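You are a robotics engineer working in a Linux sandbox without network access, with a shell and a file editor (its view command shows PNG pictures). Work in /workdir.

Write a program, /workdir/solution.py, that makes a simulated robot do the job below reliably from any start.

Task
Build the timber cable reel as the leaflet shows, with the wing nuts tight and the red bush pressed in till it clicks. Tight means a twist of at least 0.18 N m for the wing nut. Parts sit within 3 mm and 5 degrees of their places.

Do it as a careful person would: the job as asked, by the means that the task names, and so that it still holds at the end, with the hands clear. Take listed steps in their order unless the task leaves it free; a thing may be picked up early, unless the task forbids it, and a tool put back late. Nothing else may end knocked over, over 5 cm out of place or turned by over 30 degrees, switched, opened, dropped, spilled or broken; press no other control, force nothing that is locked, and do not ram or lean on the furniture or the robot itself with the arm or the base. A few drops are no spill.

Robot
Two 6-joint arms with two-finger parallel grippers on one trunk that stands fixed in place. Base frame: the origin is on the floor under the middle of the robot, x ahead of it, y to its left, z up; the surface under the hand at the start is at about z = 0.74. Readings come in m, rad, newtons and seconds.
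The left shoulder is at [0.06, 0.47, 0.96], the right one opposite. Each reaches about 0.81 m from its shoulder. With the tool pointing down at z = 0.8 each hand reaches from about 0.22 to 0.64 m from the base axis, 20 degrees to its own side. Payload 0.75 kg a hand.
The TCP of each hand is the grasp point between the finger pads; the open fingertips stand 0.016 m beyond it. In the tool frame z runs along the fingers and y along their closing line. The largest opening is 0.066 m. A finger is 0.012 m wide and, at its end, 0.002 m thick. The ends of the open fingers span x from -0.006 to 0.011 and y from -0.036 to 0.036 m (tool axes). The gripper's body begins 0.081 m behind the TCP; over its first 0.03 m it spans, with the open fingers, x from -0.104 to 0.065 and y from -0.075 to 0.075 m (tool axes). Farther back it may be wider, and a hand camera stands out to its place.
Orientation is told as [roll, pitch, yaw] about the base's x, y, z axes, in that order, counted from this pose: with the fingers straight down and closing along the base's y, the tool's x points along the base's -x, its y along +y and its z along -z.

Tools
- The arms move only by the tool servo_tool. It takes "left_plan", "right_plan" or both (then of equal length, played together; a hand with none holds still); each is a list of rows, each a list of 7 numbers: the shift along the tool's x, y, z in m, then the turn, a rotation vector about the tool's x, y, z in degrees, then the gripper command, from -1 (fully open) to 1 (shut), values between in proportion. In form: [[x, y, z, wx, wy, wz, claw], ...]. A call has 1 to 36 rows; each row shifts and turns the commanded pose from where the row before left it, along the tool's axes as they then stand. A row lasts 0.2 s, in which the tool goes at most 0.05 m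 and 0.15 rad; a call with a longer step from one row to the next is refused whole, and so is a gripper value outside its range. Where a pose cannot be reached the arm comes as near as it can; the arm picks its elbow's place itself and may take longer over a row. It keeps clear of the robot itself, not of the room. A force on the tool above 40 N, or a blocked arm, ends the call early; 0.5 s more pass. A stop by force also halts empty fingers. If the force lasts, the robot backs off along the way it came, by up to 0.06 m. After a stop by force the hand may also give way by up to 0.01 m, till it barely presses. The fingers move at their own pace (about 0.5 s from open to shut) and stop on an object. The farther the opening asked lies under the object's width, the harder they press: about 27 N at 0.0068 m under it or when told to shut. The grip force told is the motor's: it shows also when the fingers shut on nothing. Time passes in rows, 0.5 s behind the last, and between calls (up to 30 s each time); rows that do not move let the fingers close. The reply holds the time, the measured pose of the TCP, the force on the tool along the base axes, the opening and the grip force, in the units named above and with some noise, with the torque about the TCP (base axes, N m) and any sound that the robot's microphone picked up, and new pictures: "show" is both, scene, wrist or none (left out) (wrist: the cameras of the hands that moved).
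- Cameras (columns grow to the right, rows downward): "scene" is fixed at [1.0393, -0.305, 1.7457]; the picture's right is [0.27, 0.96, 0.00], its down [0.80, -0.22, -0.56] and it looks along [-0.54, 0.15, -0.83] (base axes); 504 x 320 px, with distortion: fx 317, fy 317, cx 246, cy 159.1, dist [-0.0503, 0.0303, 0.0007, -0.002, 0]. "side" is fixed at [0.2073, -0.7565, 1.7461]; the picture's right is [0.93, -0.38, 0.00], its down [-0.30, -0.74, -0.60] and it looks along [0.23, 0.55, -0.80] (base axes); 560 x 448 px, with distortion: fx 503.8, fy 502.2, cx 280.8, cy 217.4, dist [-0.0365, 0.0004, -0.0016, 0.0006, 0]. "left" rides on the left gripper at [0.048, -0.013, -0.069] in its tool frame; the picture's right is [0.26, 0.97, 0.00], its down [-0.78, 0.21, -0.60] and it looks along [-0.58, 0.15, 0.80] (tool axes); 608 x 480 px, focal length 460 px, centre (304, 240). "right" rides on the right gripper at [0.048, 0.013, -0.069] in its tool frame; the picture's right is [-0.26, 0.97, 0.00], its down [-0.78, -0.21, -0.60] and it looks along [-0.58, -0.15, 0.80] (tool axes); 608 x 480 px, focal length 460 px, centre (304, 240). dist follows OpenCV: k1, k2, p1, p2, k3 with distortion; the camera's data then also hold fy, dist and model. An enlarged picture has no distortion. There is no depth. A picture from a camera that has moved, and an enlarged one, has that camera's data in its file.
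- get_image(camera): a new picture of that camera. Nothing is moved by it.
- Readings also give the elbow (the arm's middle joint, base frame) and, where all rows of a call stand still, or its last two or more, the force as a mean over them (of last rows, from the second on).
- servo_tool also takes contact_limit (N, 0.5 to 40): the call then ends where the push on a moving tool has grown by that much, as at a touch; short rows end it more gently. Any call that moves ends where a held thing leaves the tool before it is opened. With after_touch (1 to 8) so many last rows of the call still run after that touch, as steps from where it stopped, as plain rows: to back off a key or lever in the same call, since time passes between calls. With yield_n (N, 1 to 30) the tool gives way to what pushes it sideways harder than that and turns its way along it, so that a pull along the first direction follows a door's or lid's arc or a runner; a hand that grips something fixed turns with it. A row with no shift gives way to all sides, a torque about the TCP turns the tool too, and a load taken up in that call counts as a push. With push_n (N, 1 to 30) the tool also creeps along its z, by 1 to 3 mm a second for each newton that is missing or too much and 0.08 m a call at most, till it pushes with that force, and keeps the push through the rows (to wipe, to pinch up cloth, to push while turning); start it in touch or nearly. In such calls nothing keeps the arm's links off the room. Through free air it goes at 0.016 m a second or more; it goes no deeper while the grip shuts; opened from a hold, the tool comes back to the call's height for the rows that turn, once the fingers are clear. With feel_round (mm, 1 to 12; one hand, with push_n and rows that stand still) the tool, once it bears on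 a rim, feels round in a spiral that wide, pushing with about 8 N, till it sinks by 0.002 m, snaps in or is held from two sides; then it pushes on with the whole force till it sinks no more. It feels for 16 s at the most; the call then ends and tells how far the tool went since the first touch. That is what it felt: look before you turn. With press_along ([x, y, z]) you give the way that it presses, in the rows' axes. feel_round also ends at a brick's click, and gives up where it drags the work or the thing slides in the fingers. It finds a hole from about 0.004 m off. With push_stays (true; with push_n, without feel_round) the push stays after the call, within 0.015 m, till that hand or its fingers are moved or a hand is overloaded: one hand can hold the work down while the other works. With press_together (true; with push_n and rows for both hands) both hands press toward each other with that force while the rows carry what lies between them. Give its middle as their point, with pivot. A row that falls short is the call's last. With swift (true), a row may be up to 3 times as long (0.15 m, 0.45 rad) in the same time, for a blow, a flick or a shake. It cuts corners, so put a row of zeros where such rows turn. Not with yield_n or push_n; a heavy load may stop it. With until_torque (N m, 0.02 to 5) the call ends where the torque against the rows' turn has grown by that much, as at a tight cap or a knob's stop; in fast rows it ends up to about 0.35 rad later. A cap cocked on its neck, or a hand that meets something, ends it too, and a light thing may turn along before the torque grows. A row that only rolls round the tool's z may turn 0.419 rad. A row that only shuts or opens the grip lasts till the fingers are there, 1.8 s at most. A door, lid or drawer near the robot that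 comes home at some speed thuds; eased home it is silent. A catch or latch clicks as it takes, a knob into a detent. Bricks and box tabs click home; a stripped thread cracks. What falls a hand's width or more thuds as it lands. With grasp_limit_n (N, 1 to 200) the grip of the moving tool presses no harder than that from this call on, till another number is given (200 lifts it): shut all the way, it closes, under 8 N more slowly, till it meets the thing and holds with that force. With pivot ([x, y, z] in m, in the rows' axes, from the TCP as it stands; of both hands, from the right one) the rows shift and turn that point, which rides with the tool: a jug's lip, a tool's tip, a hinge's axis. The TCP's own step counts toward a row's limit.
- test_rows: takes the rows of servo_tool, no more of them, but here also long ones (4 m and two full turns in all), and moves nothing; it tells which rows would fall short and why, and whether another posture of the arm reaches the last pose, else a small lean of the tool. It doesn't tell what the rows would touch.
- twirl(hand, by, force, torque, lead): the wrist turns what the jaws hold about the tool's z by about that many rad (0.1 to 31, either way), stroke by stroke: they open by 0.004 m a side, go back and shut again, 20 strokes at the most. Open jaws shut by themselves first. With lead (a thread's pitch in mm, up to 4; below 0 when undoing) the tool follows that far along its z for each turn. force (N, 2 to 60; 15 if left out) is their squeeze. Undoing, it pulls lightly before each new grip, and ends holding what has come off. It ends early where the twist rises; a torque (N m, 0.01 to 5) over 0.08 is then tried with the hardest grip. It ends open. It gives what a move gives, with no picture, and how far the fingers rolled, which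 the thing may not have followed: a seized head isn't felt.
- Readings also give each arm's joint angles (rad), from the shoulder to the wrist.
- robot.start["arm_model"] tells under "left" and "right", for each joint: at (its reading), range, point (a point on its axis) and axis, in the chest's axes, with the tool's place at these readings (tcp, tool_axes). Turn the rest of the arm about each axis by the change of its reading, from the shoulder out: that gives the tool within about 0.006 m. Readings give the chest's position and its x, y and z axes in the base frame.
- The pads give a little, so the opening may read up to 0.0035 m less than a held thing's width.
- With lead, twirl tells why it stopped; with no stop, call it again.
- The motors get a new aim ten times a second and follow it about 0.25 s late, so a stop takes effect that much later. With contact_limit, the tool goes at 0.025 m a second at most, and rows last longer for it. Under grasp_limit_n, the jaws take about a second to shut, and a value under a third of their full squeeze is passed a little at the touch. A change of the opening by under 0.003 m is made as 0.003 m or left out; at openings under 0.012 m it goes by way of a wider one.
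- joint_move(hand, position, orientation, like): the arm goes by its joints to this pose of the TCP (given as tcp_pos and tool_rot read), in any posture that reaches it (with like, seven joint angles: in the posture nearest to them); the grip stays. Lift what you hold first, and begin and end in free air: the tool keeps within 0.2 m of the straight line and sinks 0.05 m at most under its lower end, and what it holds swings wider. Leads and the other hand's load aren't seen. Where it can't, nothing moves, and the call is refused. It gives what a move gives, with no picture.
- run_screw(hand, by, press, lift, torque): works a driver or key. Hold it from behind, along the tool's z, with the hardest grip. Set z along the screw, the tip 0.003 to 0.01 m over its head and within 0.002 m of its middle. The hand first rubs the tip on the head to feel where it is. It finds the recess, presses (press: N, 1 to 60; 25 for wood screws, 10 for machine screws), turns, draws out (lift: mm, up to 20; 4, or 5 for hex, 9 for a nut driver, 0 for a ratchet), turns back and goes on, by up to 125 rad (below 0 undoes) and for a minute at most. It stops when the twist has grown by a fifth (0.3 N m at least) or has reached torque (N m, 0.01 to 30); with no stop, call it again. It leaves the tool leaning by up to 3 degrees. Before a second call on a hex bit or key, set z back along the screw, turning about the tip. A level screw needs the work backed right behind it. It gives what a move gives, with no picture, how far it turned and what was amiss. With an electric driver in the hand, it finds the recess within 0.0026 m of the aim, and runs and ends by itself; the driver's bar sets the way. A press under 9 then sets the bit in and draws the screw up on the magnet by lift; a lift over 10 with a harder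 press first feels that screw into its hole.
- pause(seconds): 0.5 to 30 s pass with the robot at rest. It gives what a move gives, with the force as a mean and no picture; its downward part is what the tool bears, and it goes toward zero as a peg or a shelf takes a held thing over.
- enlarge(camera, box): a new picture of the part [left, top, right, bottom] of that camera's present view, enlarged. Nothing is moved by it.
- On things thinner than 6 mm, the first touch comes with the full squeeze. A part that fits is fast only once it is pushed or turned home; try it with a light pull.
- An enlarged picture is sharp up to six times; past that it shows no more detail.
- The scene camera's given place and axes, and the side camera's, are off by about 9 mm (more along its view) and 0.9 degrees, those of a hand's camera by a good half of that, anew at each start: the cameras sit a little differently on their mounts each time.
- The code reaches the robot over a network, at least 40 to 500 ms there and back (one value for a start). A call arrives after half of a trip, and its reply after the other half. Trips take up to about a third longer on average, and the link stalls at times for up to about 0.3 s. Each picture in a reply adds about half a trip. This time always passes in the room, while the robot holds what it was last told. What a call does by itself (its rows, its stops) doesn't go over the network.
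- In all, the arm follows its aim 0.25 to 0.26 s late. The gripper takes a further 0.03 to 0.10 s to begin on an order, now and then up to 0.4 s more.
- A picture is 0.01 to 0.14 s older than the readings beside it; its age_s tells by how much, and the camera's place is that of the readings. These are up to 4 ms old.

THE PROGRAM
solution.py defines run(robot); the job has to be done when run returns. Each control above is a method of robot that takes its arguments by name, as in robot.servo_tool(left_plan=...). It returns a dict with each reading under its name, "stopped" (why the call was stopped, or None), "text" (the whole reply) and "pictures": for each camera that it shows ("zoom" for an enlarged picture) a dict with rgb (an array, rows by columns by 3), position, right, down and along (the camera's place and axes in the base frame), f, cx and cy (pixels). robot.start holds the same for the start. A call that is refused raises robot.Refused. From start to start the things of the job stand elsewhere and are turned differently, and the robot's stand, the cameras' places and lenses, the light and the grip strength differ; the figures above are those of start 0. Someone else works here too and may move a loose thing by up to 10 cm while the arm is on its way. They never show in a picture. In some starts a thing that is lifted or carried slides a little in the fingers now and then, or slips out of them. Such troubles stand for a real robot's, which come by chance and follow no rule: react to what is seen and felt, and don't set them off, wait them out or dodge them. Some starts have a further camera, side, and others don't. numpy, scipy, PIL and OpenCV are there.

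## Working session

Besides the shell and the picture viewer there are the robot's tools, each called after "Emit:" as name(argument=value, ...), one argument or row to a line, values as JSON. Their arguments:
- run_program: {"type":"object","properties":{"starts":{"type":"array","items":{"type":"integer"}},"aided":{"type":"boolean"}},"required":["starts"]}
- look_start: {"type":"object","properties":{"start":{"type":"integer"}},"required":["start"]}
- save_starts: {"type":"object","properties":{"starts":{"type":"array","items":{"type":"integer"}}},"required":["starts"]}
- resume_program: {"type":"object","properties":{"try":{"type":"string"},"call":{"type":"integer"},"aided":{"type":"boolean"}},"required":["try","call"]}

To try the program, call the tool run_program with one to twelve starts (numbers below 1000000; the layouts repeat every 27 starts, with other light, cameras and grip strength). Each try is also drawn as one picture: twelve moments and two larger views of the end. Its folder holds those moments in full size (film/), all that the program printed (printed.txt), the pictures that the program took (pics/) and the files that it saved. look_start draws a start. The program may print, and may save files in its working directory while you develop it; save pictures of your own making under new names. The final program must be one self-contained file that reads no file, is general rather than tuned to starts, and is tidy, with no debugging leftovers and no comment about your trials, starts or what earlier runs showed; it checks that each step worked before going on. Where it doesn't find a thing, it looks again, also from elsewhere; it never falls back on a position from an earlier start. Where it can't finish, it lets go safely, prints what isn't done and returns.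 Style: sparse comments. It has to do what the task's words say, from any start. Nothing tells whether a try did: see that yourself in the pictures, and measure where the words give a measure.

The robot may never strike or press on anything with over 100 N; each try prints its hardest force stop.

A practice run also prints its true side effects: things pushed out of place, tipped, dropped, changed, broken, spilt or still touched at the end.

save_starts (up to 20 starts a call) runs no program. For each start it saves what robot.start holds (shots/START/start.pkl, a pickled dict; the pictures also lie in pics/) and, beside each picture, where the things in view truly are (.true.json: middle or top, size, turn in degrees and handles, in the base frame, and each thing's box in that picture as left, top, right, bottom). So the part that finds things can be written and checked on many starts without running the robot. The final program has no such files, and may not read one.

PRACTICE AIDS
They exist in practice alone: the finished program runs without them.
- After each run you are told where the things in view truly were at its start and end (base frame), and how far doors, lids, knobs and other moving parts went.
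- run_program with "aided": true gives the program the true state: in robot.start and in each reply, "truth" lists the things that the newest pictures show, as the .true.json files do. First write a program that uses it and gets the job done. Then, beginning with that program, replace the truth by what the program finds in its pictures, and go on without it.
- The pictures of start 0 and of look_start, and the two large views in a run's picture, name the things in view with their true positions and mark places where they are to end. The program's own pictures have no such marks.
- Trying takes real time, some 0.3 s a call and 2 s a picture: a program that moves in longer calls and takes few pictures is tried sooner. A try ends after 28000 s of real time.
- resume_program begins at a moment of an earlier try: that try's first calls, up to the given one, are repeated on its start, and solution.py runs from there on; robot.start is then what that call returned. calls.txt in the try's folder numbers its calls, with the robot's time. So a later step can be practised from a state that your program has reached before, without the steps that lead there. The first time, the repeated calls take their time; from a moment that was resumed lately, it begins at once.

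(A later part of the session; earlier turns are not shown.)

```bash
cd /workdir && cat src/g_hands.py
```

```text
# ---------------------------------------------------------------- handling

BACK = pose((0, 0, -45 * MM))
TURNS = np.arange(0, 360, 15) * DEG
RAKES, RAKE_GAP = fan(map(heading, np.arange(0, 360, 10) * DEG), (0, -15, 15, -30, 30, -42, 42, -47, 47)), 6 * MM
# Costs and poses of a sweeping stave, from the place on the bench under the foot of its flat face.
SWEEPS = [(lean + 15 * abs(aside) + 100 * height, pose((0, aside, height), rot(-Y * lean)) @ pose(X * 8.5 * MM))
          for lean in (0, 0.2, 0.35, 0.5) for aside in (0, -0.012, 0.012) for height in (5 * MM, 8 * MM)]
UPPER_SEAT = flat(0, 0, DECK - PLY)
DECK_SHAPE = upper_flange().shape
for rod in RODS:
    rod_end(DECK_SHAPE, rod, PLY + 4 * MM, ROD_TOP - DECK + PLY)


class Lost(Trouble):
    """A part is not where it was thought to be."""

    def __init__(self, part, place, how='was lost from sight'):
        super().__init__('the %s %s' % (part.kind.name, how))
        self.part, self.place = part, place


class Moved(Trouble):
    """The reel is not where it was thought to be."""

    def __init__(self):
        super().__init__('the reel was lost from sight')


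def placings(spots, rest):
    """Costs and poses in which to let a part go at those spots; on the reel, only parts that stand."""
    return [(cost + more, flat(*spot, yaw) @ T) for cost, spot in spots for yaw in TURNS for more, T in rest.releases
            if spot[2] < BENCH + PLY or lean_of(rest.T) < 0.1]


class Workplace:
    """What stands on the bench, and the moves of the hands among it."""

    def __init__(self, robot):
        self.robot = robot
        self.right, self.left = self.arms = [Arm(robot, 'right'), Arm(robot, 'left')]
        self.bench, self.top, self.reel = Bench(), None, None
        self.ground = np.where(CELLS[..., 0] < 0.62, 0.16, 0.36).astype(np.float32)
        self.loose, self.built, self.views = [], [], []
        self.misses = self.searches = self.sweeps = 0
        self.dice = np.random.default_rng(0)

    @property
    def decked(self):
        return any(kind is UPPER for kind, _ in self.built)

    def things(self, without=None):
        loose = [(part.kind.shape, part.T) for part in self.loose if part is not without and part is not self.right.part]
        return loose + [(kind.shape, self.reel @ seat) for kind, seat in self.built]

    def heights(self, without=None):
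        reel = [] if self.reel is None else [(LOWER, self.reel)]
        return np.maximum(self.ground, paint(reel + self.things(without)))

    def final_heights(self, without=None):
        """The heights once the upper flange is on and the reel has slid about a little."""
        things = [(part.kind.shape, part.T) for part in self.loose if part is not without and part.kind in SMALL]
        deck = grown(paint([(DECK_SHAPE, self.reel @ UPPER_SEAT)]), 0.024)
        return np.max([self.ground, paint(things), deck], axis=0)

    def access(self, arm, room, T, opening):
        """What it costs the arm to work at T; infinite where it cannot."""
        q = arm.solve(T, -0.035)
        if q is None:
            return np.inf
        cost = (np.arccos(np.clip(-T[2, 2], -1, 1)) ** 2 + 3 * max(0.55 - q[4], 0) + max(abs(q[3]) - 1.2, 0)
                + 0.02 * q[5] ** 2 + 4 * max(abs(q[5]) - 2.4, 0) + 3 * max(2.05 - arm.rest - q[2], 0)
                + 30 * max(q[1] + 0.1 - arm.limits[1, 1], 0) + room.cost(T, opening))
        if cost == np.inf or any(arm.solve(U, -0.035) is None for U in (T @ BACK, moved(T, Z * 0.035))):
            return np.inf
        if any(meets_trunk(arm.chain(q)[0] @ back, opening, 4 * MM) for back in (np.eye(4), BACK)):
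            return np.inf
        return cost if room.cost(T @ BACK, opening) < np.inf else np.inf

    def route(self, arm, goal, margin):
        """Joint readings that take the hand, and what it holds, over everything to the goal; or None."""
        room, start, end = Room(self.heights(arm.part)), arm.tool, arm.solve(goal, -0.06)
        cargo = np.zeros((1, 3)) if arm.part is None else put(arm.held, arm.part.kind.skin)
        opening = max(arm.width, arm.opening)

        def clearance(q, margin):
            T = arm.true(q)
            return room.over(np.vstack(hand_at(T, opening) + (put(T, cargo),)), margin)

        for height in [] if end is None else min(start[2, 3], goal[2, 3]) + np.arange(0, 0.33, 0.025):
            with contextlib.suppress(Trouble):
                up, down = arm.rise(start, height), arm.rise(goal, height)
                middle = arm.across(up[-1] if up else arm.q, down[-1] if down else end)
                drawn_in = [(q, min(clearance(foot, 2), 0)) for foot, path in ((arm.q, up), (end, down)) for q in path
                            if norm((at(arm.true(q)) - at(arm.true(foot)))[:2]) > 5 * MM]
                if all(clearance(q, margin) > 0.8 * margin * MM for q in [up[-1] if up else arm.q] + middle):
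                    if all(clearance(q, 2) > least for q, least in drawn_in) and not any(
                            meets_trunk(arm.chain(q)[0], opening, margin * MM / 2) for q in middle[:-1]):
                        return up + middle + down[-2::-1] + [end] * bool(down)

    def go(self, arm, goal, beside=False, **options):
        if not beside:
            self.park(self.left if arm is self.right else self.right)
        for _ in range(2):
            path = self.route(arm, goal, 20) or self.route(arm, goal, 10)
            if path is None:
                raise Trouble('the %s hand finds no free way' % arm.side)
            if arm.follow(path, **options):
                return
            self.check_hold(arm)
            if arm.reply['stopped']:
                break
        raise Trouble('the %s arm was stopped on its way' % arm.side)

    def park(self, arm):
        if not arm.parked:
            self.go(arm, pose((0.2, -0.62 * arm.mirror, 1.03), downward(0.0)), beside=True)
            arm.parked = True

    def view_of(self, arm, target, distance, turn=0.0, lean=-0.3, **options):
        """A picture of the target from about that far above it, or None if the arm cannot get one."""
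        room, choices = Room(self.heights(arm.part) + 0.03), []
        for yaw, pitch in itertools.product((0, 0.5, -0.5, 1.1, -1.1), np.arange(-0.4, 0.9, 0.2)):
            T = arm.viewpoint(target, downward(bearing(target - arm.base) + turn + yaw, pitch), distance, 150)
            if arm.solve(T, 0.03) is not None and room.cost(T, OPENING) == 0:
                choices.append((abs(yaw) * 0.4 + abs(pitch - lean), T))
        if not choices:
            return None
        arm.opening = OPENING if arm.part is None else 0
        self.go(arm, min(choices, key=first)[1], rest=1, show='wrist', **options)
        return arm.look()

    def see(self, view, part, reach=10 * MM, least=0.5):
        """The part's pose as this picture has it, or None."""
        kind, others = part.kind, self.things(part)
        guess = best_pose([view], kind.shape, part.variants(), square(reach, max(1.2 * MM, reach / 10)), 3, others)[1]
        guess = best_pose([view], kind.shape, [guess], square(reach / 8, reach / 24), 2, others)[1]
        tilt = 0.008 if part.rest is kind.rests[0] else 0.1
        spread = [5 * MM, 5 * MM, 5 * MM, tilt, tilt, 0.01 if kind.is_round and tilt < 0.01 else 0.15]
        towards = unit(view.eye - part.middle)
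        fits = [Fit([view], kind.shape, moved(guess, towards * d * MM), spread, (9, 5, 3, 2), others, pivot=kind.middle)
                for d in (0, -5, 5)]
        fit = max(fits, key=lambda fit: fit.share)
        log('  see', kind.name, round(fit.share, 2), fit.seen, gap(fit.T, part.T) * 1e3)
        snap('see', view, [(kind.shape, fit.T)], others)
        if fit.share > least and fit.seen > 25:
            return ranged(fit.T, part.T, kind.grasps[0].contact, view.eye, np.array([1, 1, 1.2 * MM]))

    def see_reel(self, view, held=(), reach=6 * MM):
        """The reel's pose as this picture has it, or None."""
        shape, seat = (DECK_SHAPE, UPPER_SEAT) if self.decked else (LOWER, np.eye(4))
        others = [thing for thing in self.things(view.arm.part) if thing[0] is not UPPER.shape or not self.decked]
        others += list(held)
        guess = best_pose([view], shape, [self.reel @ seat], square(reach, max(1.5 * MM, reach / 12)), 3, others)[1]
        fits = [Fit([view], shape, T, [4 * MM, 4 * MM, 3 * MM, 0.006, 0.006, 0.03], (8, 5, 3, 2), others, pivot=Z * PLY)
                for T in (guess, self.reel @ seat)]
        fit = max(fits, key=lambda fit: fit.share)
        log('  reel', round(fit.share, 2), fit.seen, gap(fit.T, self.reel @ seat) * 1e3)
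        snap('reel', view, [(shape, fit.T)] + list(held), others)
        unmoved = fit.seen > 40 and norm(at(fit.T) - at(self.reel @ seat)) < 3 * MM
        return fit.T @ inv(seat) if fit.share > (0.55 if unmoved else 0.68) and fit.seen > 15 else None

    def see_held(self, arm, view):
        """Finds how the part lies in the fingers: as it was taken, slid down or turned."""
        self.check_hold(arm)
        kind, contact, axes = arm.part.kind, arm.grasp.contact, view.tool[:3, :3]
        shape, known, closing = kind.close_up, view.tool @ arm.held, axes[:, 1]
        down, expected = unit(np.cross(closing, np.cross(closing, Z))), max(len(view.edges(shape, known)[0]), 16)
        spread = np.array([2 * MM, 0.8 * MM, 3 * MM, 0.012, 0.012, 0.015])
        spread[3::2] += 0.1 * np.abs(arm.held[::2, 2]) * (kind is NUT)

        def best_fit(starts, play):
            fits = [Fit([view], shape, T, spread + np.eye(6)[4] * play, (12, 7, 4, 2.5), axes=axes, pivot=contact, blunt=2)
                    for T in starts]
            return max(((fit.share * min(1.2 * fit.seen / expected, 1), fit.T) for fit in fits), key=first)

        slides = np.array([down * s + axes[:, 0] * x for s in np.arange(0, 20, 1.5) for x in (-1.5, 0, 1.5)]) * MM
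        straight = best_fit([known, best_pose([view], shape, [known], slides, 4)[1]], 0)
        turns = [nudge(known @ pose(contact), np.r_[0, 0, 0, closing * a * DEG]) @ pose(-contact)
                 for a in np.r_[-24:-4:4, -4:4:2, 4:25:4]]
        turns = [best_pose([view], shape, [T], square(15 * MM, 1.5 * MM) @ axes[:, [0, 2, 1]].T, 4) for T in turns]
        turned = best_fit([T for _, T in [straight] + sorted(turns, key=first)[-3:]], 0.03)
        score, found = turned if turned[0] > straight[0] + (0.16 if kind is not NUT else 0.08) else straight
        slid = (put(found, contact) - put(known, contact)) @ down
        prior, upright = moved(known, down * slid * (slid > 3 * MM)), abs(gap(found, known)[3:] @ closing) < 0.075
        if upright:
            found = Fit([view], shape, found, spread, (5, 3), axes=axes, prior=prior, pivot=contact, blunt=6).T
        found = ranged(found, prior, contact, view.eye, np.array([1.5, 1, 2.5]) * MM, axes)
        log('  held', [round(straight[0], 2), round(turned[0], 2)], expected, gap(inv(view.tool) @ found @ pose(contact), arm.held @ pose(contact)) * 1e3)
        snap('held', view, [(shape, found)], (), arm)
        if score > (0.4 if upright else 0.58):
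            arm.held = inv(view.tool) @ found
            if kind is STAVE:
                # The flat pads square it up, so a slant seen across them is mostly an error of sight.
                slant = (arm.held[:3, :3] @ arm.grasp.T[:3, 1])[2]
                turn = X * (np.clip(0.55 * slant, -0.007, 0.007) - slant)
                arm.held = nudge(arm.held @ pose(contact), np.r_[0, 0, 0, turn]) @ pose(-contact)
        return kind.shape, view.tool @ arm.held

    def check_hold(self, arm):
        if arm.part is not None and not -5 * MM < arm.width - arm.grasp.width < 2 * MM:
            part, place = arm.part, at(arm.tool)
            log('  width', arm.width)
            if arm.width > 2 * MM:
                arm.keep_hold()
                raise Trouble('the %s sits badly in the fingers' % part.kind.name)
            arm.part, arm.load = None, 0.0
            raise Lost(part, place, 'slipped out of the fingers')

    def hold_on(self, arm, room, part, seen, grasp):
        """The tool's pose for that grasp, and whether the fingertips then stand on the part's support."""
        rolled = rotvec(seen[:3, :3] @ part.seated(seen, part.support)[:3, :3].T)
        for share in (0.4, 0.7, 1):
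            goal = nudge(seen @ pose(grasp.contact), np.r_[0, 0, 0, -share * rolled]) @ pose(-grasp.contact) @ grasp.T
            if all(arm.solve(goal @ pose(-Z * back), -0.05) is not None for back in (0, 0.025)):
                if room.over(hand_at(goal, arm.opening)[1], 6) > 0:
                    break
        tips = put(goal, np.vstack(fingers(FINGER, arm.opening)))
        lowest = tips[tips[:, 2].argmin()]
        floor = BENCH + self.heights(part)[cell_of(lowest)] + put(seen, part.kind.middle)[2] - part.middle[2]
        flush = lowest[2] < floor + 4 * MM
        return moved(goal, Z * (floor - lowest[2]) * flush), flush

    def pick(self, arm, part, grasp):
        kind, room, tool = part.kind, Room(self.heights(part)), part.T @ grasp.T
        log('pick', arm.side, kind.name, at(part.T) * 1e3, 'tilt', round(grasp.tilt / DEG), 'q', arm.solve(part.T @ grasp.T))
        part.failed.append(grasp)
        wider = [min(grasp.opening + more * MM, OPENING) for more in (8, 4)]
        arm.opening = next((opening for opening in wider if room.over(hand_at(tool, opening)[0], 6) > -0.4 * MM
                            and room.cost(tool, opening) + room.cost(tool @ BACK, opening) < np.inf), grasp.opening)
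        self.go(arm, tool @ BACK, rest=1, show='wrist')
        seen = self.see(arm.look(), part)
        seen = self.see(arm.look(), part, 25 * MM) if seen is None else seen
        if seen is None:
            raise Lost(part, part.middle)
        goal, flush = self.hold_on(arm, room, part, seen, grasp)
        part.T = part.seated(seen, part.support)
        crowded = norm(at(part.T @ grasp.T) - at(tool)) > 8 * MM and room.cost(part.T @ grasp.T, arm.opening) == np.inf
        if crowded or room.over(hand_at(goal, arm.opening)[1], 2) < -10 * MM:
            raise Trouble('the %s has moved to where this hold has no room' % kind.name)
        skin_at = put(inv(goal) @ seen, kind.skin)
        nearest = skin_at[np.abs(skin_at[:, 0] - PAD) < 12 * MM, 2].min(initial=TIP)
        before = goal @ pose(-Z * np.clip(TIP - nearest + 3 * MM, 11 * MM, 25 * MM))
        arm.glide(before, 0.018)
        if arm.reply['stopped'] or arm.settle(before, within=2 * MM, upright=3.5 * MM, tries=2) > 15 * MM:
            raise Trouble('the hand is held up on its way to the %s' % kind.name)
        if flush:
            arm.touch_down(goal, 1.2 * MM)
        else:
            arm.glide(goal, 0.01)
            arm.settle(goal, within=1.3 * MM, upright=min(1.2 * MM + kind.radius / 40, 2.5 * MM), tries=4)
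        miss = gap(arm.tool, goal)
        if norm(miss[:3]) > 5 * MM:
            raise Trouble('the fingers do not get round the %s' % kind.name)
        arm.opening = 0
        if arm.lift > 18 or not arm.send([np.zeros(6)] * 2):
            arm.grip(0)
        contact = put(inv(arm.tool) @ seen, grasp.contact) * (1, 0, 1)
        R = (inv(arm.tool) @ seen)[:3, :3]
        R = R if kind is NUT else swing(R @ grasp.T[:3, 1], Y) @ R
        arm.part, arm.grasp, arm.held, arm.fumbles = part, grasp, pose(contact - R @ grasp.contact, R), 0
        log('  grip', round(arm.width * 1e3, 1), arm.reply[arm.side + '_grasp_force'], miss * 1e3, flush, round(norm(at(before) - at(goal)) * 1e3))
        if not -grasp.give - 0.3 * MM * (len(part.failed) - 1) < arm.width - grasp.width < 1.7 * MM:
            if not (grasp.slantwise and 2.5 * MM < arm.width < grasp.width):
                arm.part = None
                raise Trouble('the fingers missed the %s' % kind.name)
            arm.keep_hold()
        lifted = arm.raised(arm.tool, arm.tool[2, 3] + 0.03)
        arm.load = kind.weight
        arm.glide(lifted, 0.012)
        self.check_hold(arm)

    def let_go(self, arm, room=6 * MM):
        """Opens the fingers and draws them back; gives the pose that the part had."""
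        T, start = arm.tool @ arm.held, arm.tool
        arm.load = 0.0
        arm.grip(min(arm.grasp.width + 2 * room, OPENING))
        arm.part = None
        arm.glide(arm.raised(start @ BACK, 0), 0.015)
        return T

    def resting(self, arm, room, goal):
        """The tool's pose that rests the held part at the goal, raised where the fingertips reach lower."""
        tool = goal @ inv(arm.held)
        return moved(tool, Z * np.clip(-room.over(hand_at(tool, arm.grasp.opening)[0], 2), 0, 5 * MM))

    def set_down(self, arm, goal, rest):
        part, room = arm.part, Room(self.heights(arm.part))
        log('set', arm.side, at(goal) * 1e3, 'q', arm.solve(goal @ inv(arm.held)))
        self.go(arm, arm.raised(moved(goal @ inv(arm.held), Z * 0.03), 0), rest=1, show='wrist')
        self.see_held(arm, arm.look())
        tool = self.resting(arm, room, goal)
        if room.over(np.vstack(hand_at(tool, arm.width)), 2) < -2 * MM:
            raise Trouble('the %s has turned in the fingers' % part.kind.name)
        arm.touch_down(tool, 3 * MM)
        self.check_hold(arm)
        part.rest, part.failed = rest, []
        part.T = part.seated(self.let_go(arm), part.kind.lowest(goal))

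    def spots(self, part, arms, taken=None, on_deck=True):
        """Free places for the part within reach of those arms, with their costs."""
        heights, radius = self.heights(part), part.rest.extent if part.kind is not TUBE else 0.013
        if part.kind in SMALL and taken is None:
            heights = np.maximum(heights, self.final_heights(part))
        allowed = self.top & (True if taken is None else ~taken)
        on_board = allowed & (np.abs(heights - BOARD_TOP) < 0.5 * MM) & (part.kind in SMALL)
        free, levels = np.maximum(depth_in(allowed & (heights == 0)), depth_in(on_board)), on_board * BOARD_TOP
        cost = 25 * np.maximum(radius + 0.035 - free, 0) + 6 * np.maximum(0.1 - depth_in(heights < 0.06), 0)
        cost[free < radius + 0.008] = np.inf
        if on_deck and self.decked and part.kind in (WASHER, NUT):
            deck = (np.abs(distance_to(at(self.reel)) - 0.099) < CELL) & (grown(heights, 0.028) < DECK + 3 * MM)
            cost[deck], levels[deck] = 0, DECK
        rank = cost + 8 * np.maximum(0.28 - CELLS[..., 0], 0) + 30 * np.maximum(0.26 - CELLS[..., 0], 0)
        for arm in arms:
            span = distance_to(arm.base)
            rank += (10 if arm is self.right else 5) * np.maximum(span - 0.5, 0) + 5 * np.maximum(0.4 - span, 0)
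            rank[span > 0.75] = np.inf
        found = []
        while len(found) < 16 and rank.min() < np.inf:
            best = np.unravel_index(rank.argmin(), rank.shape)
            found.append((float(cost[best] + rank[best]) / 2, np.r_[CELLS[best], BENCH + levels[best]]))
            rank[distance_to(CELLS[best]) < 0.03] = np.inf
        return found

    def takes(self, arm, room, part, grasps):
        costs = [(self.access(arm, room, part.T @ grasp.T, grasp.opening) + grasp.cost + 2 * part.failed.count(grasp), grasp)
                 for grasp in grasps]
        return sorted((pair for pair in costs if pair[0] < np.inf), key=first)

    def best_move(self, arm, room, part, grasps, goals, leaning=1.65, opening=None, onward=None):
        """The cost, grasp and goal of the easiest way to take the part to one of the (cost, pose) goals."""
        choices, later = [], {}
        for cost, grasp in self.takes(arm, room, part, grasps):
            for k, (more, goal) in enumerate(goals):
                tilt = np.arccos(np.clip(-goal[2, :3] @ grasp.T[:3, 2], -1, 1))
                choices += [(cost + more + tilt ** 2, cost + more, grasp, goal, k)] * bool(tilt < leaning)
        best = np.inf, None, None
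        for least, cost, grasp, goal, k in sorted(choices, key=first)[:8000]:
            if least > best[0] - 0.25 or len(later) > 24 and best[0] < 6:
                break
            if least + later.get(k, 0) < best[0]:
                cost += self.access(arm, room, goal @ grasp.T, opening or grasp.opening)
                if cost < best[0] and onward and k not in later:
                    later[k] = onward(goal)
                if cost + later.get(k, 0) < best[0]:
                    best = cost + later.get(k, 0), grasp, goal
        return best

    def plan_shift(self, part, use=None, taken=None):
        """The best way to move the part off the taken cells, or else to where its use costs least."""
        # Each time that there was no way, the hand is let a little closer to things.
        kind, room, plans = part.kind, Room(np.maximum(self.heights(part) - 3 * MM * part.doubts, 0)), []
        steep = [grasp for grasp in kind.grasps if grasp.tilt < 1.1]

        def onward(rest, goal):
            there = Part(kind, goal, rest)
            there.T = there.seated(goal, kind.lowest(goal))
            if rest is part.rest and norm(there.middle - part.middle) < 0.02 and norm(gap(there.T, part.T)[3:]) < 0.5:
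                return np.inf
            cost = use(room, there)[0] if use and rest is kind.rests[0] else np.inf
            if cost < 3:
                return 0.8 * cost
            arms = [self.right] if rest is kind.rests[0] and taken is None else self.arms
            again = min([cost for arm in arms for cost, _ in self.takes(arm, room, there, steep)] + [np.inf])
            return 0.8 * min(cost, again + (3 + part.hops) * bool(use and rest is kind.rests[0]))

        for arm in self.arms:
            if norm((part.middle - arm.base)[:2]) < 0.8:
                spots = self.spots(part, {arm, self.right} if taken is None else {arm}, taken)
                for rest in part.rests():
                    extra = (rest is not kind.rests[0]) * (2.5 + part.hops) + 0.6 * (arm is self.left)
                    goals = [(cost + extra, goal) for cost, goal in placings(spots, rest)]
                    cost, grasp, goal = self.best_move(arm, room, part, kind.grasps, goals,
                                                       onward=functools.partial(onward, rest))
                    plans += [(cost, arm, grasp, goal, rest)] * bool(cost < np.inf)
        log('shift', part.kind.name, [(plan[1].side, round(float(plan[0]), 2)) for plan in plans])
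        return min(plans, key=first)[1:] if plans else None

    def shift(self, part, use=None, taken=None):
        """Moves the part to a better place. False if there is no way to."""
        plan = self.plan_shift(part, use, taken)
        if plan:
            arm, grasp, goal, rest = plan
            self.pick(arm, part, grasp)
            self.set_down(arm, goal, rest)
            part.hops += 1
        return bool(plan)

    def ways_out(self, part):
        """Costs and shifts by which the part can slide to where it is easier to take."""
        heights, points = self.heights(part), put(part.T, part.kind.skin)
        bare, span = self.top & (heights == 0), np.min([distance_to(arm.base) for arm in self.arms], axis=0)
        awkward = (25 * np.maximum(0.035 - depth_in(bare) + depth_in(~bare), 0) + 25 * np.maximum(span - 0.55, 0)
                   + 6 * np.maximum(0.1 - depth_in(heights < 0.06), 0) + 25 * np.maximum(0.25 - CELLS[..., 0], 0))
        ways, here = [], cell_of(points)
        for angle in np.arange(0, 360, 15) * DEG:
            for length in np.arange(5, 71, 5) * MM:
                there = cell_of(points + heading(angle) * length)
                buried = [np.mean(points[:, 2] < BENCH + heights[cells] - 3 * MM) for cells in (here, there)]
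                if buried[1] > buried[0] + 0.08 or points[:, 2].min() > BENCH + heights[there].min() + 0.025:
                    break
                ways += [(float(np.mean(awkward[there] - awkward[here])), heading(angle) * length)] * bool(length > 0.018)
        return ways

    def plan_rake(self, part):
        """The arm, its pose with the fingertips on the part, and the shift that draws the part out; or None."""
        room, presses = Room(self.heights(part)), []
        for arm, (cost, point), (closing, pointing, tilt) in itertools.product(self.arms, part.tops(), RAKES):
            R = np.stack([np.cross(closing, pointing), closing, pointing], 1)
            T = pose(point - R @ (PAD + 1.3 * np.sign(tilt) * HALF_TIP, 0, TIP - 6 * MM * bool(tilt)), R)
            cost += self.access(arm, room, T, RAKE_GAP) + self.dice.uniform(0, 0.3)
            presses += [(cost, arm, T)] * bool(cost < np.inf and room.cost(T @ BACK, 0.04) < np.inf)
        plans = [(0.3 * cost + more + self.dice.uniform(0, 0.1), arm, T, way)
                 for (cost, arm, T), (more, way) in itertools.product(sorted(presses, key=first)[:200], self.ways_out(part))]
        for _, arm, T, way in sorted(plans, key=first)[:6000]:
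            if all(self.access(arm, room, moved(T, way * share), RAKE_GAP) < np.inf for share in (1, 0.66, 0.33)):
                log('rake', arm.side, part.kind.name, at(T) * 1e3, T[:3, 2], way * 1e3, round(_, 2))
                return arm, T, way

    def rake(self, part):
        """Slides a part that cannot be taken, with the fingertips pressed on it; gives where to, or None."""
        plan = self.plan_rake(part)
        if plan:
            arm, tool, way = plan
            arm.opening = 0.04
            self.go(arm, tool @ BACK, rest=1, show='wrist')
            seen = self.see(arm.look(), part)
            off = np.zeros(3) if seen is None else put(seen, part.kind.middle) - part.middle
            arm.grip(RAKE_GAP)
            arm.touch_down(moved(tool, off), 1.5 * MM)
            path = arm.line(arm.tool, moved(arm.tool, way), 0.006)
            arm.follow([arm.borne_down(q, 6 * MM) for q in path], bearing_on=True)
            rep('raked', arm)
            arm.glide(arm.raised(arm.tool, arm.tool[2, 3] + 0.035), 0.012)
            return part.middle + 0.8 * way

    def too_far(self, part):
        return part.kind in SMALL and min(norm((part.middle - arm.base)[:2]) for arm in self.arms) > 0.7

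    def plan_sweep(self, part, stave):
        """The arm, its grasp, the stave's pose behind the part and the shift that sweeps the part in; or None."""
        room, passing, plans = Room(self.heights(stave)), Room(self.heights(part)), []
        takes = [(cost, arm, grasp) for arm in self.arms for cost, grasp in self.takes(arm, room, stave, STAVE.grasps)]
        for (more, way), (extra, foot) in itertools.product(self.ways_out(part), SWEEPS):
            behind = np.max((part.middle - put(part.T, part.kind.skin)) @ unit(way)) + 7 * MM
            start = flat(*part.middle[:2], part.support, bearing(-way)) @ pose(X * behind) @ foot
            poses = [moved(start, (way + unit(way) * 0.01) * share) for share in (0, 0.33, 0.66, 1)]
            if more < 0 and all(passing.over(put(T, STAVE.skin), 6) > 0 for T in poses):
                plans += [(more + extra + 0.2 * cost, arm, grasp, poses) for cost, arm, grasp in takes]
        for _, arm, grasp, poses in sorted(plans, key=first):
            if all(self.access(arm, room, T @ grasp.T, grasp.width) < 3.5 for T in poses):
                log('sweep', arm.side, at(poses[0]) * 1e3, round(lean_of(poses[0]), 2), (at(poses[-1]) - at(poses[0])) * 1e3, round(_, 2), round(grasp.tilt / DEG), grasp.width)
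                return arm, grasp, poses[0], at(poses[-1]) - at(poses[0])

    def sweep_in(self, part, stave):
        """Sweeps a part nearer with the foot of a stave, which stays in the hand; gives where to, or None."""
        plan = self.plan_sweep(part, stave)
        if plan:
            arm, grasp, start, way = plan
            self.sweeps += 1
            self.pick(arm, stave, grasp)
            self.go(arm, arm.raised(moved(start @ inv(arm.held), Z * 0.03), 0), rest=1, show='wrist')
            self.see_held(arm, arm.look())
            tool = start @ inv(arm.held)
            arm.glide(tool, 0.01)
            arm.settle(tool, at(arm.held), within=3 * MM, upright=2 * MM, tries=3)
            arm.glide(moved(tool, way), 0.006)
            rep('swept', arm)
            arm.glide(arm.raised(moved(tool, 0.9 * way), tool[2, 3] + 0.03), 0.012)
            return part.middle + 0.85 * way

    def effort(self, part, heights):
        room = Room(heights)
        return min([cost for arm in self.arms for cost, _ in self.takes(arm, room, part, part.kind.grasps)] + [9])

    def free_hemmed_in(self):
        """Moves a small part that the finished reel would make hard to get at. False if there is none."""
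        for part in self.loose:
            waits = self.too_far(part) and self.placed(STAVE)
            if part.kind in SMALL and part.begun is None and part.hops + len(part.failed) < 3 and not waits:
                later = self.effort(part, self.final_heights(part))
                if later > 2.2 and self.effort(part, self.heights(part)) < later - 1 and self.shift(part):
                    return True
        return False
```

```bash
cd /workdir && for r in runs/040_* runs/041_*; do cmp -s solution.py $r/solution.py || echo "DIFFERENT $r"; echo "$(basename $r) slips=$(grep -c slipped $r/printed.txt) tube=$(grep -c 'tube is not seen' $r/printed.txt) missed=$(grep -c -E 'missed|not get round|does not go in|not take the thread' $r/printed.txt) twist=$(grep -o 'tight at [0-9.]*' $r/printed.txt | cut -d' ' -f3 | tr '\n' ' ') | $(tail -1 $r/printed.txt)"; done; grep -h -o 'tight at [0-9.]*' runs/04[01]_*/printed.txt | sort | sed -n '1p;$p'
```

```text
040_start327 slips=0 tube=0 missed=0 twist=0.23 0.28 0.28 0.27  | The reel is built.
040_start328 slips=0 tube=0 missed=1 twist=0.21 0.25 0.27 0.29  | The reel is built.
040_start329 slips=0 tube=0 missed=1 twist=0.30 0.31 0.28 0.28  | The reel is built.
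040_start330 slips=3 tube=0 missed=3 twist=0.32 0.29 0.28 0.34  | The reel is built.
040_start331 slips=1 tube=0 missed=0 twist=0.28 0.23 0.29 0.23  | The reel is built.
040_start332 slips=0 tube=0 missed=0 twist=0.27 0.22 0.29 0.33  | The reel is built.
040_start333 slips=0 tube=0 missed=3 twist=0.28 0.24 0.32 0.30  | The reel is built.
040_start334 slips=0 tube=0 missed=0 twist=0.23 0.29 0.33 0.28  | The reel is built.
040_start335 slips=5 tube=0 missed=0 twist=0.28 0.28 0.28  | Not done: 1 x wing nut, 1 x bush (a wing nut cannot be found).
040_start336 slips=0 tube=1 missed=0 twist=0.27 0.30 0.27 0.34  | The reel is built.
041_start337 slips=0 tube=0 missed=1 twist=0.28 0.29 0.31 0.36  | The reel is built.
041_start338 slips=0 tube=1 missed=3 twist=0.32 0.26 0.29 0.21  | The reel is built.
041_start339 slips=1 tube=0 missed=0 twist=0.29 0.29 0.26 0.26  | The reel is built.
041_start340 slips=0 tube=1 missed=0 twist=0.28 0.29 0.28 0.28  | The reel is built.
041_start342 slips=0 tube=0 missed=0 twist=0.28 0.29 0.30 0.32  | The reel is built.
041_start343 slips=4 tube=0 missed=0 twist=0.28 0.29 0.30 0.35  | The reel is built.
041_start345 slips=0 tube=1 missed=5 twist=0.31 0.22 0.29 0.28  | The reel is built.
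041_start346 slips=0 tube=1 missed=0 twist=0.26 0.28 0.31 0.28  | The reel is built.
041_start347 slips=0 tube=0 missed=0 twist=0.29 0.24 0.28 0.29  | The reel is built.
041_start348 slips=0 tube=0 missed=0 twist=0.30 0.30 0.29 0.29  | The reel is built.
tight at 0.21
tight at 0.36
```

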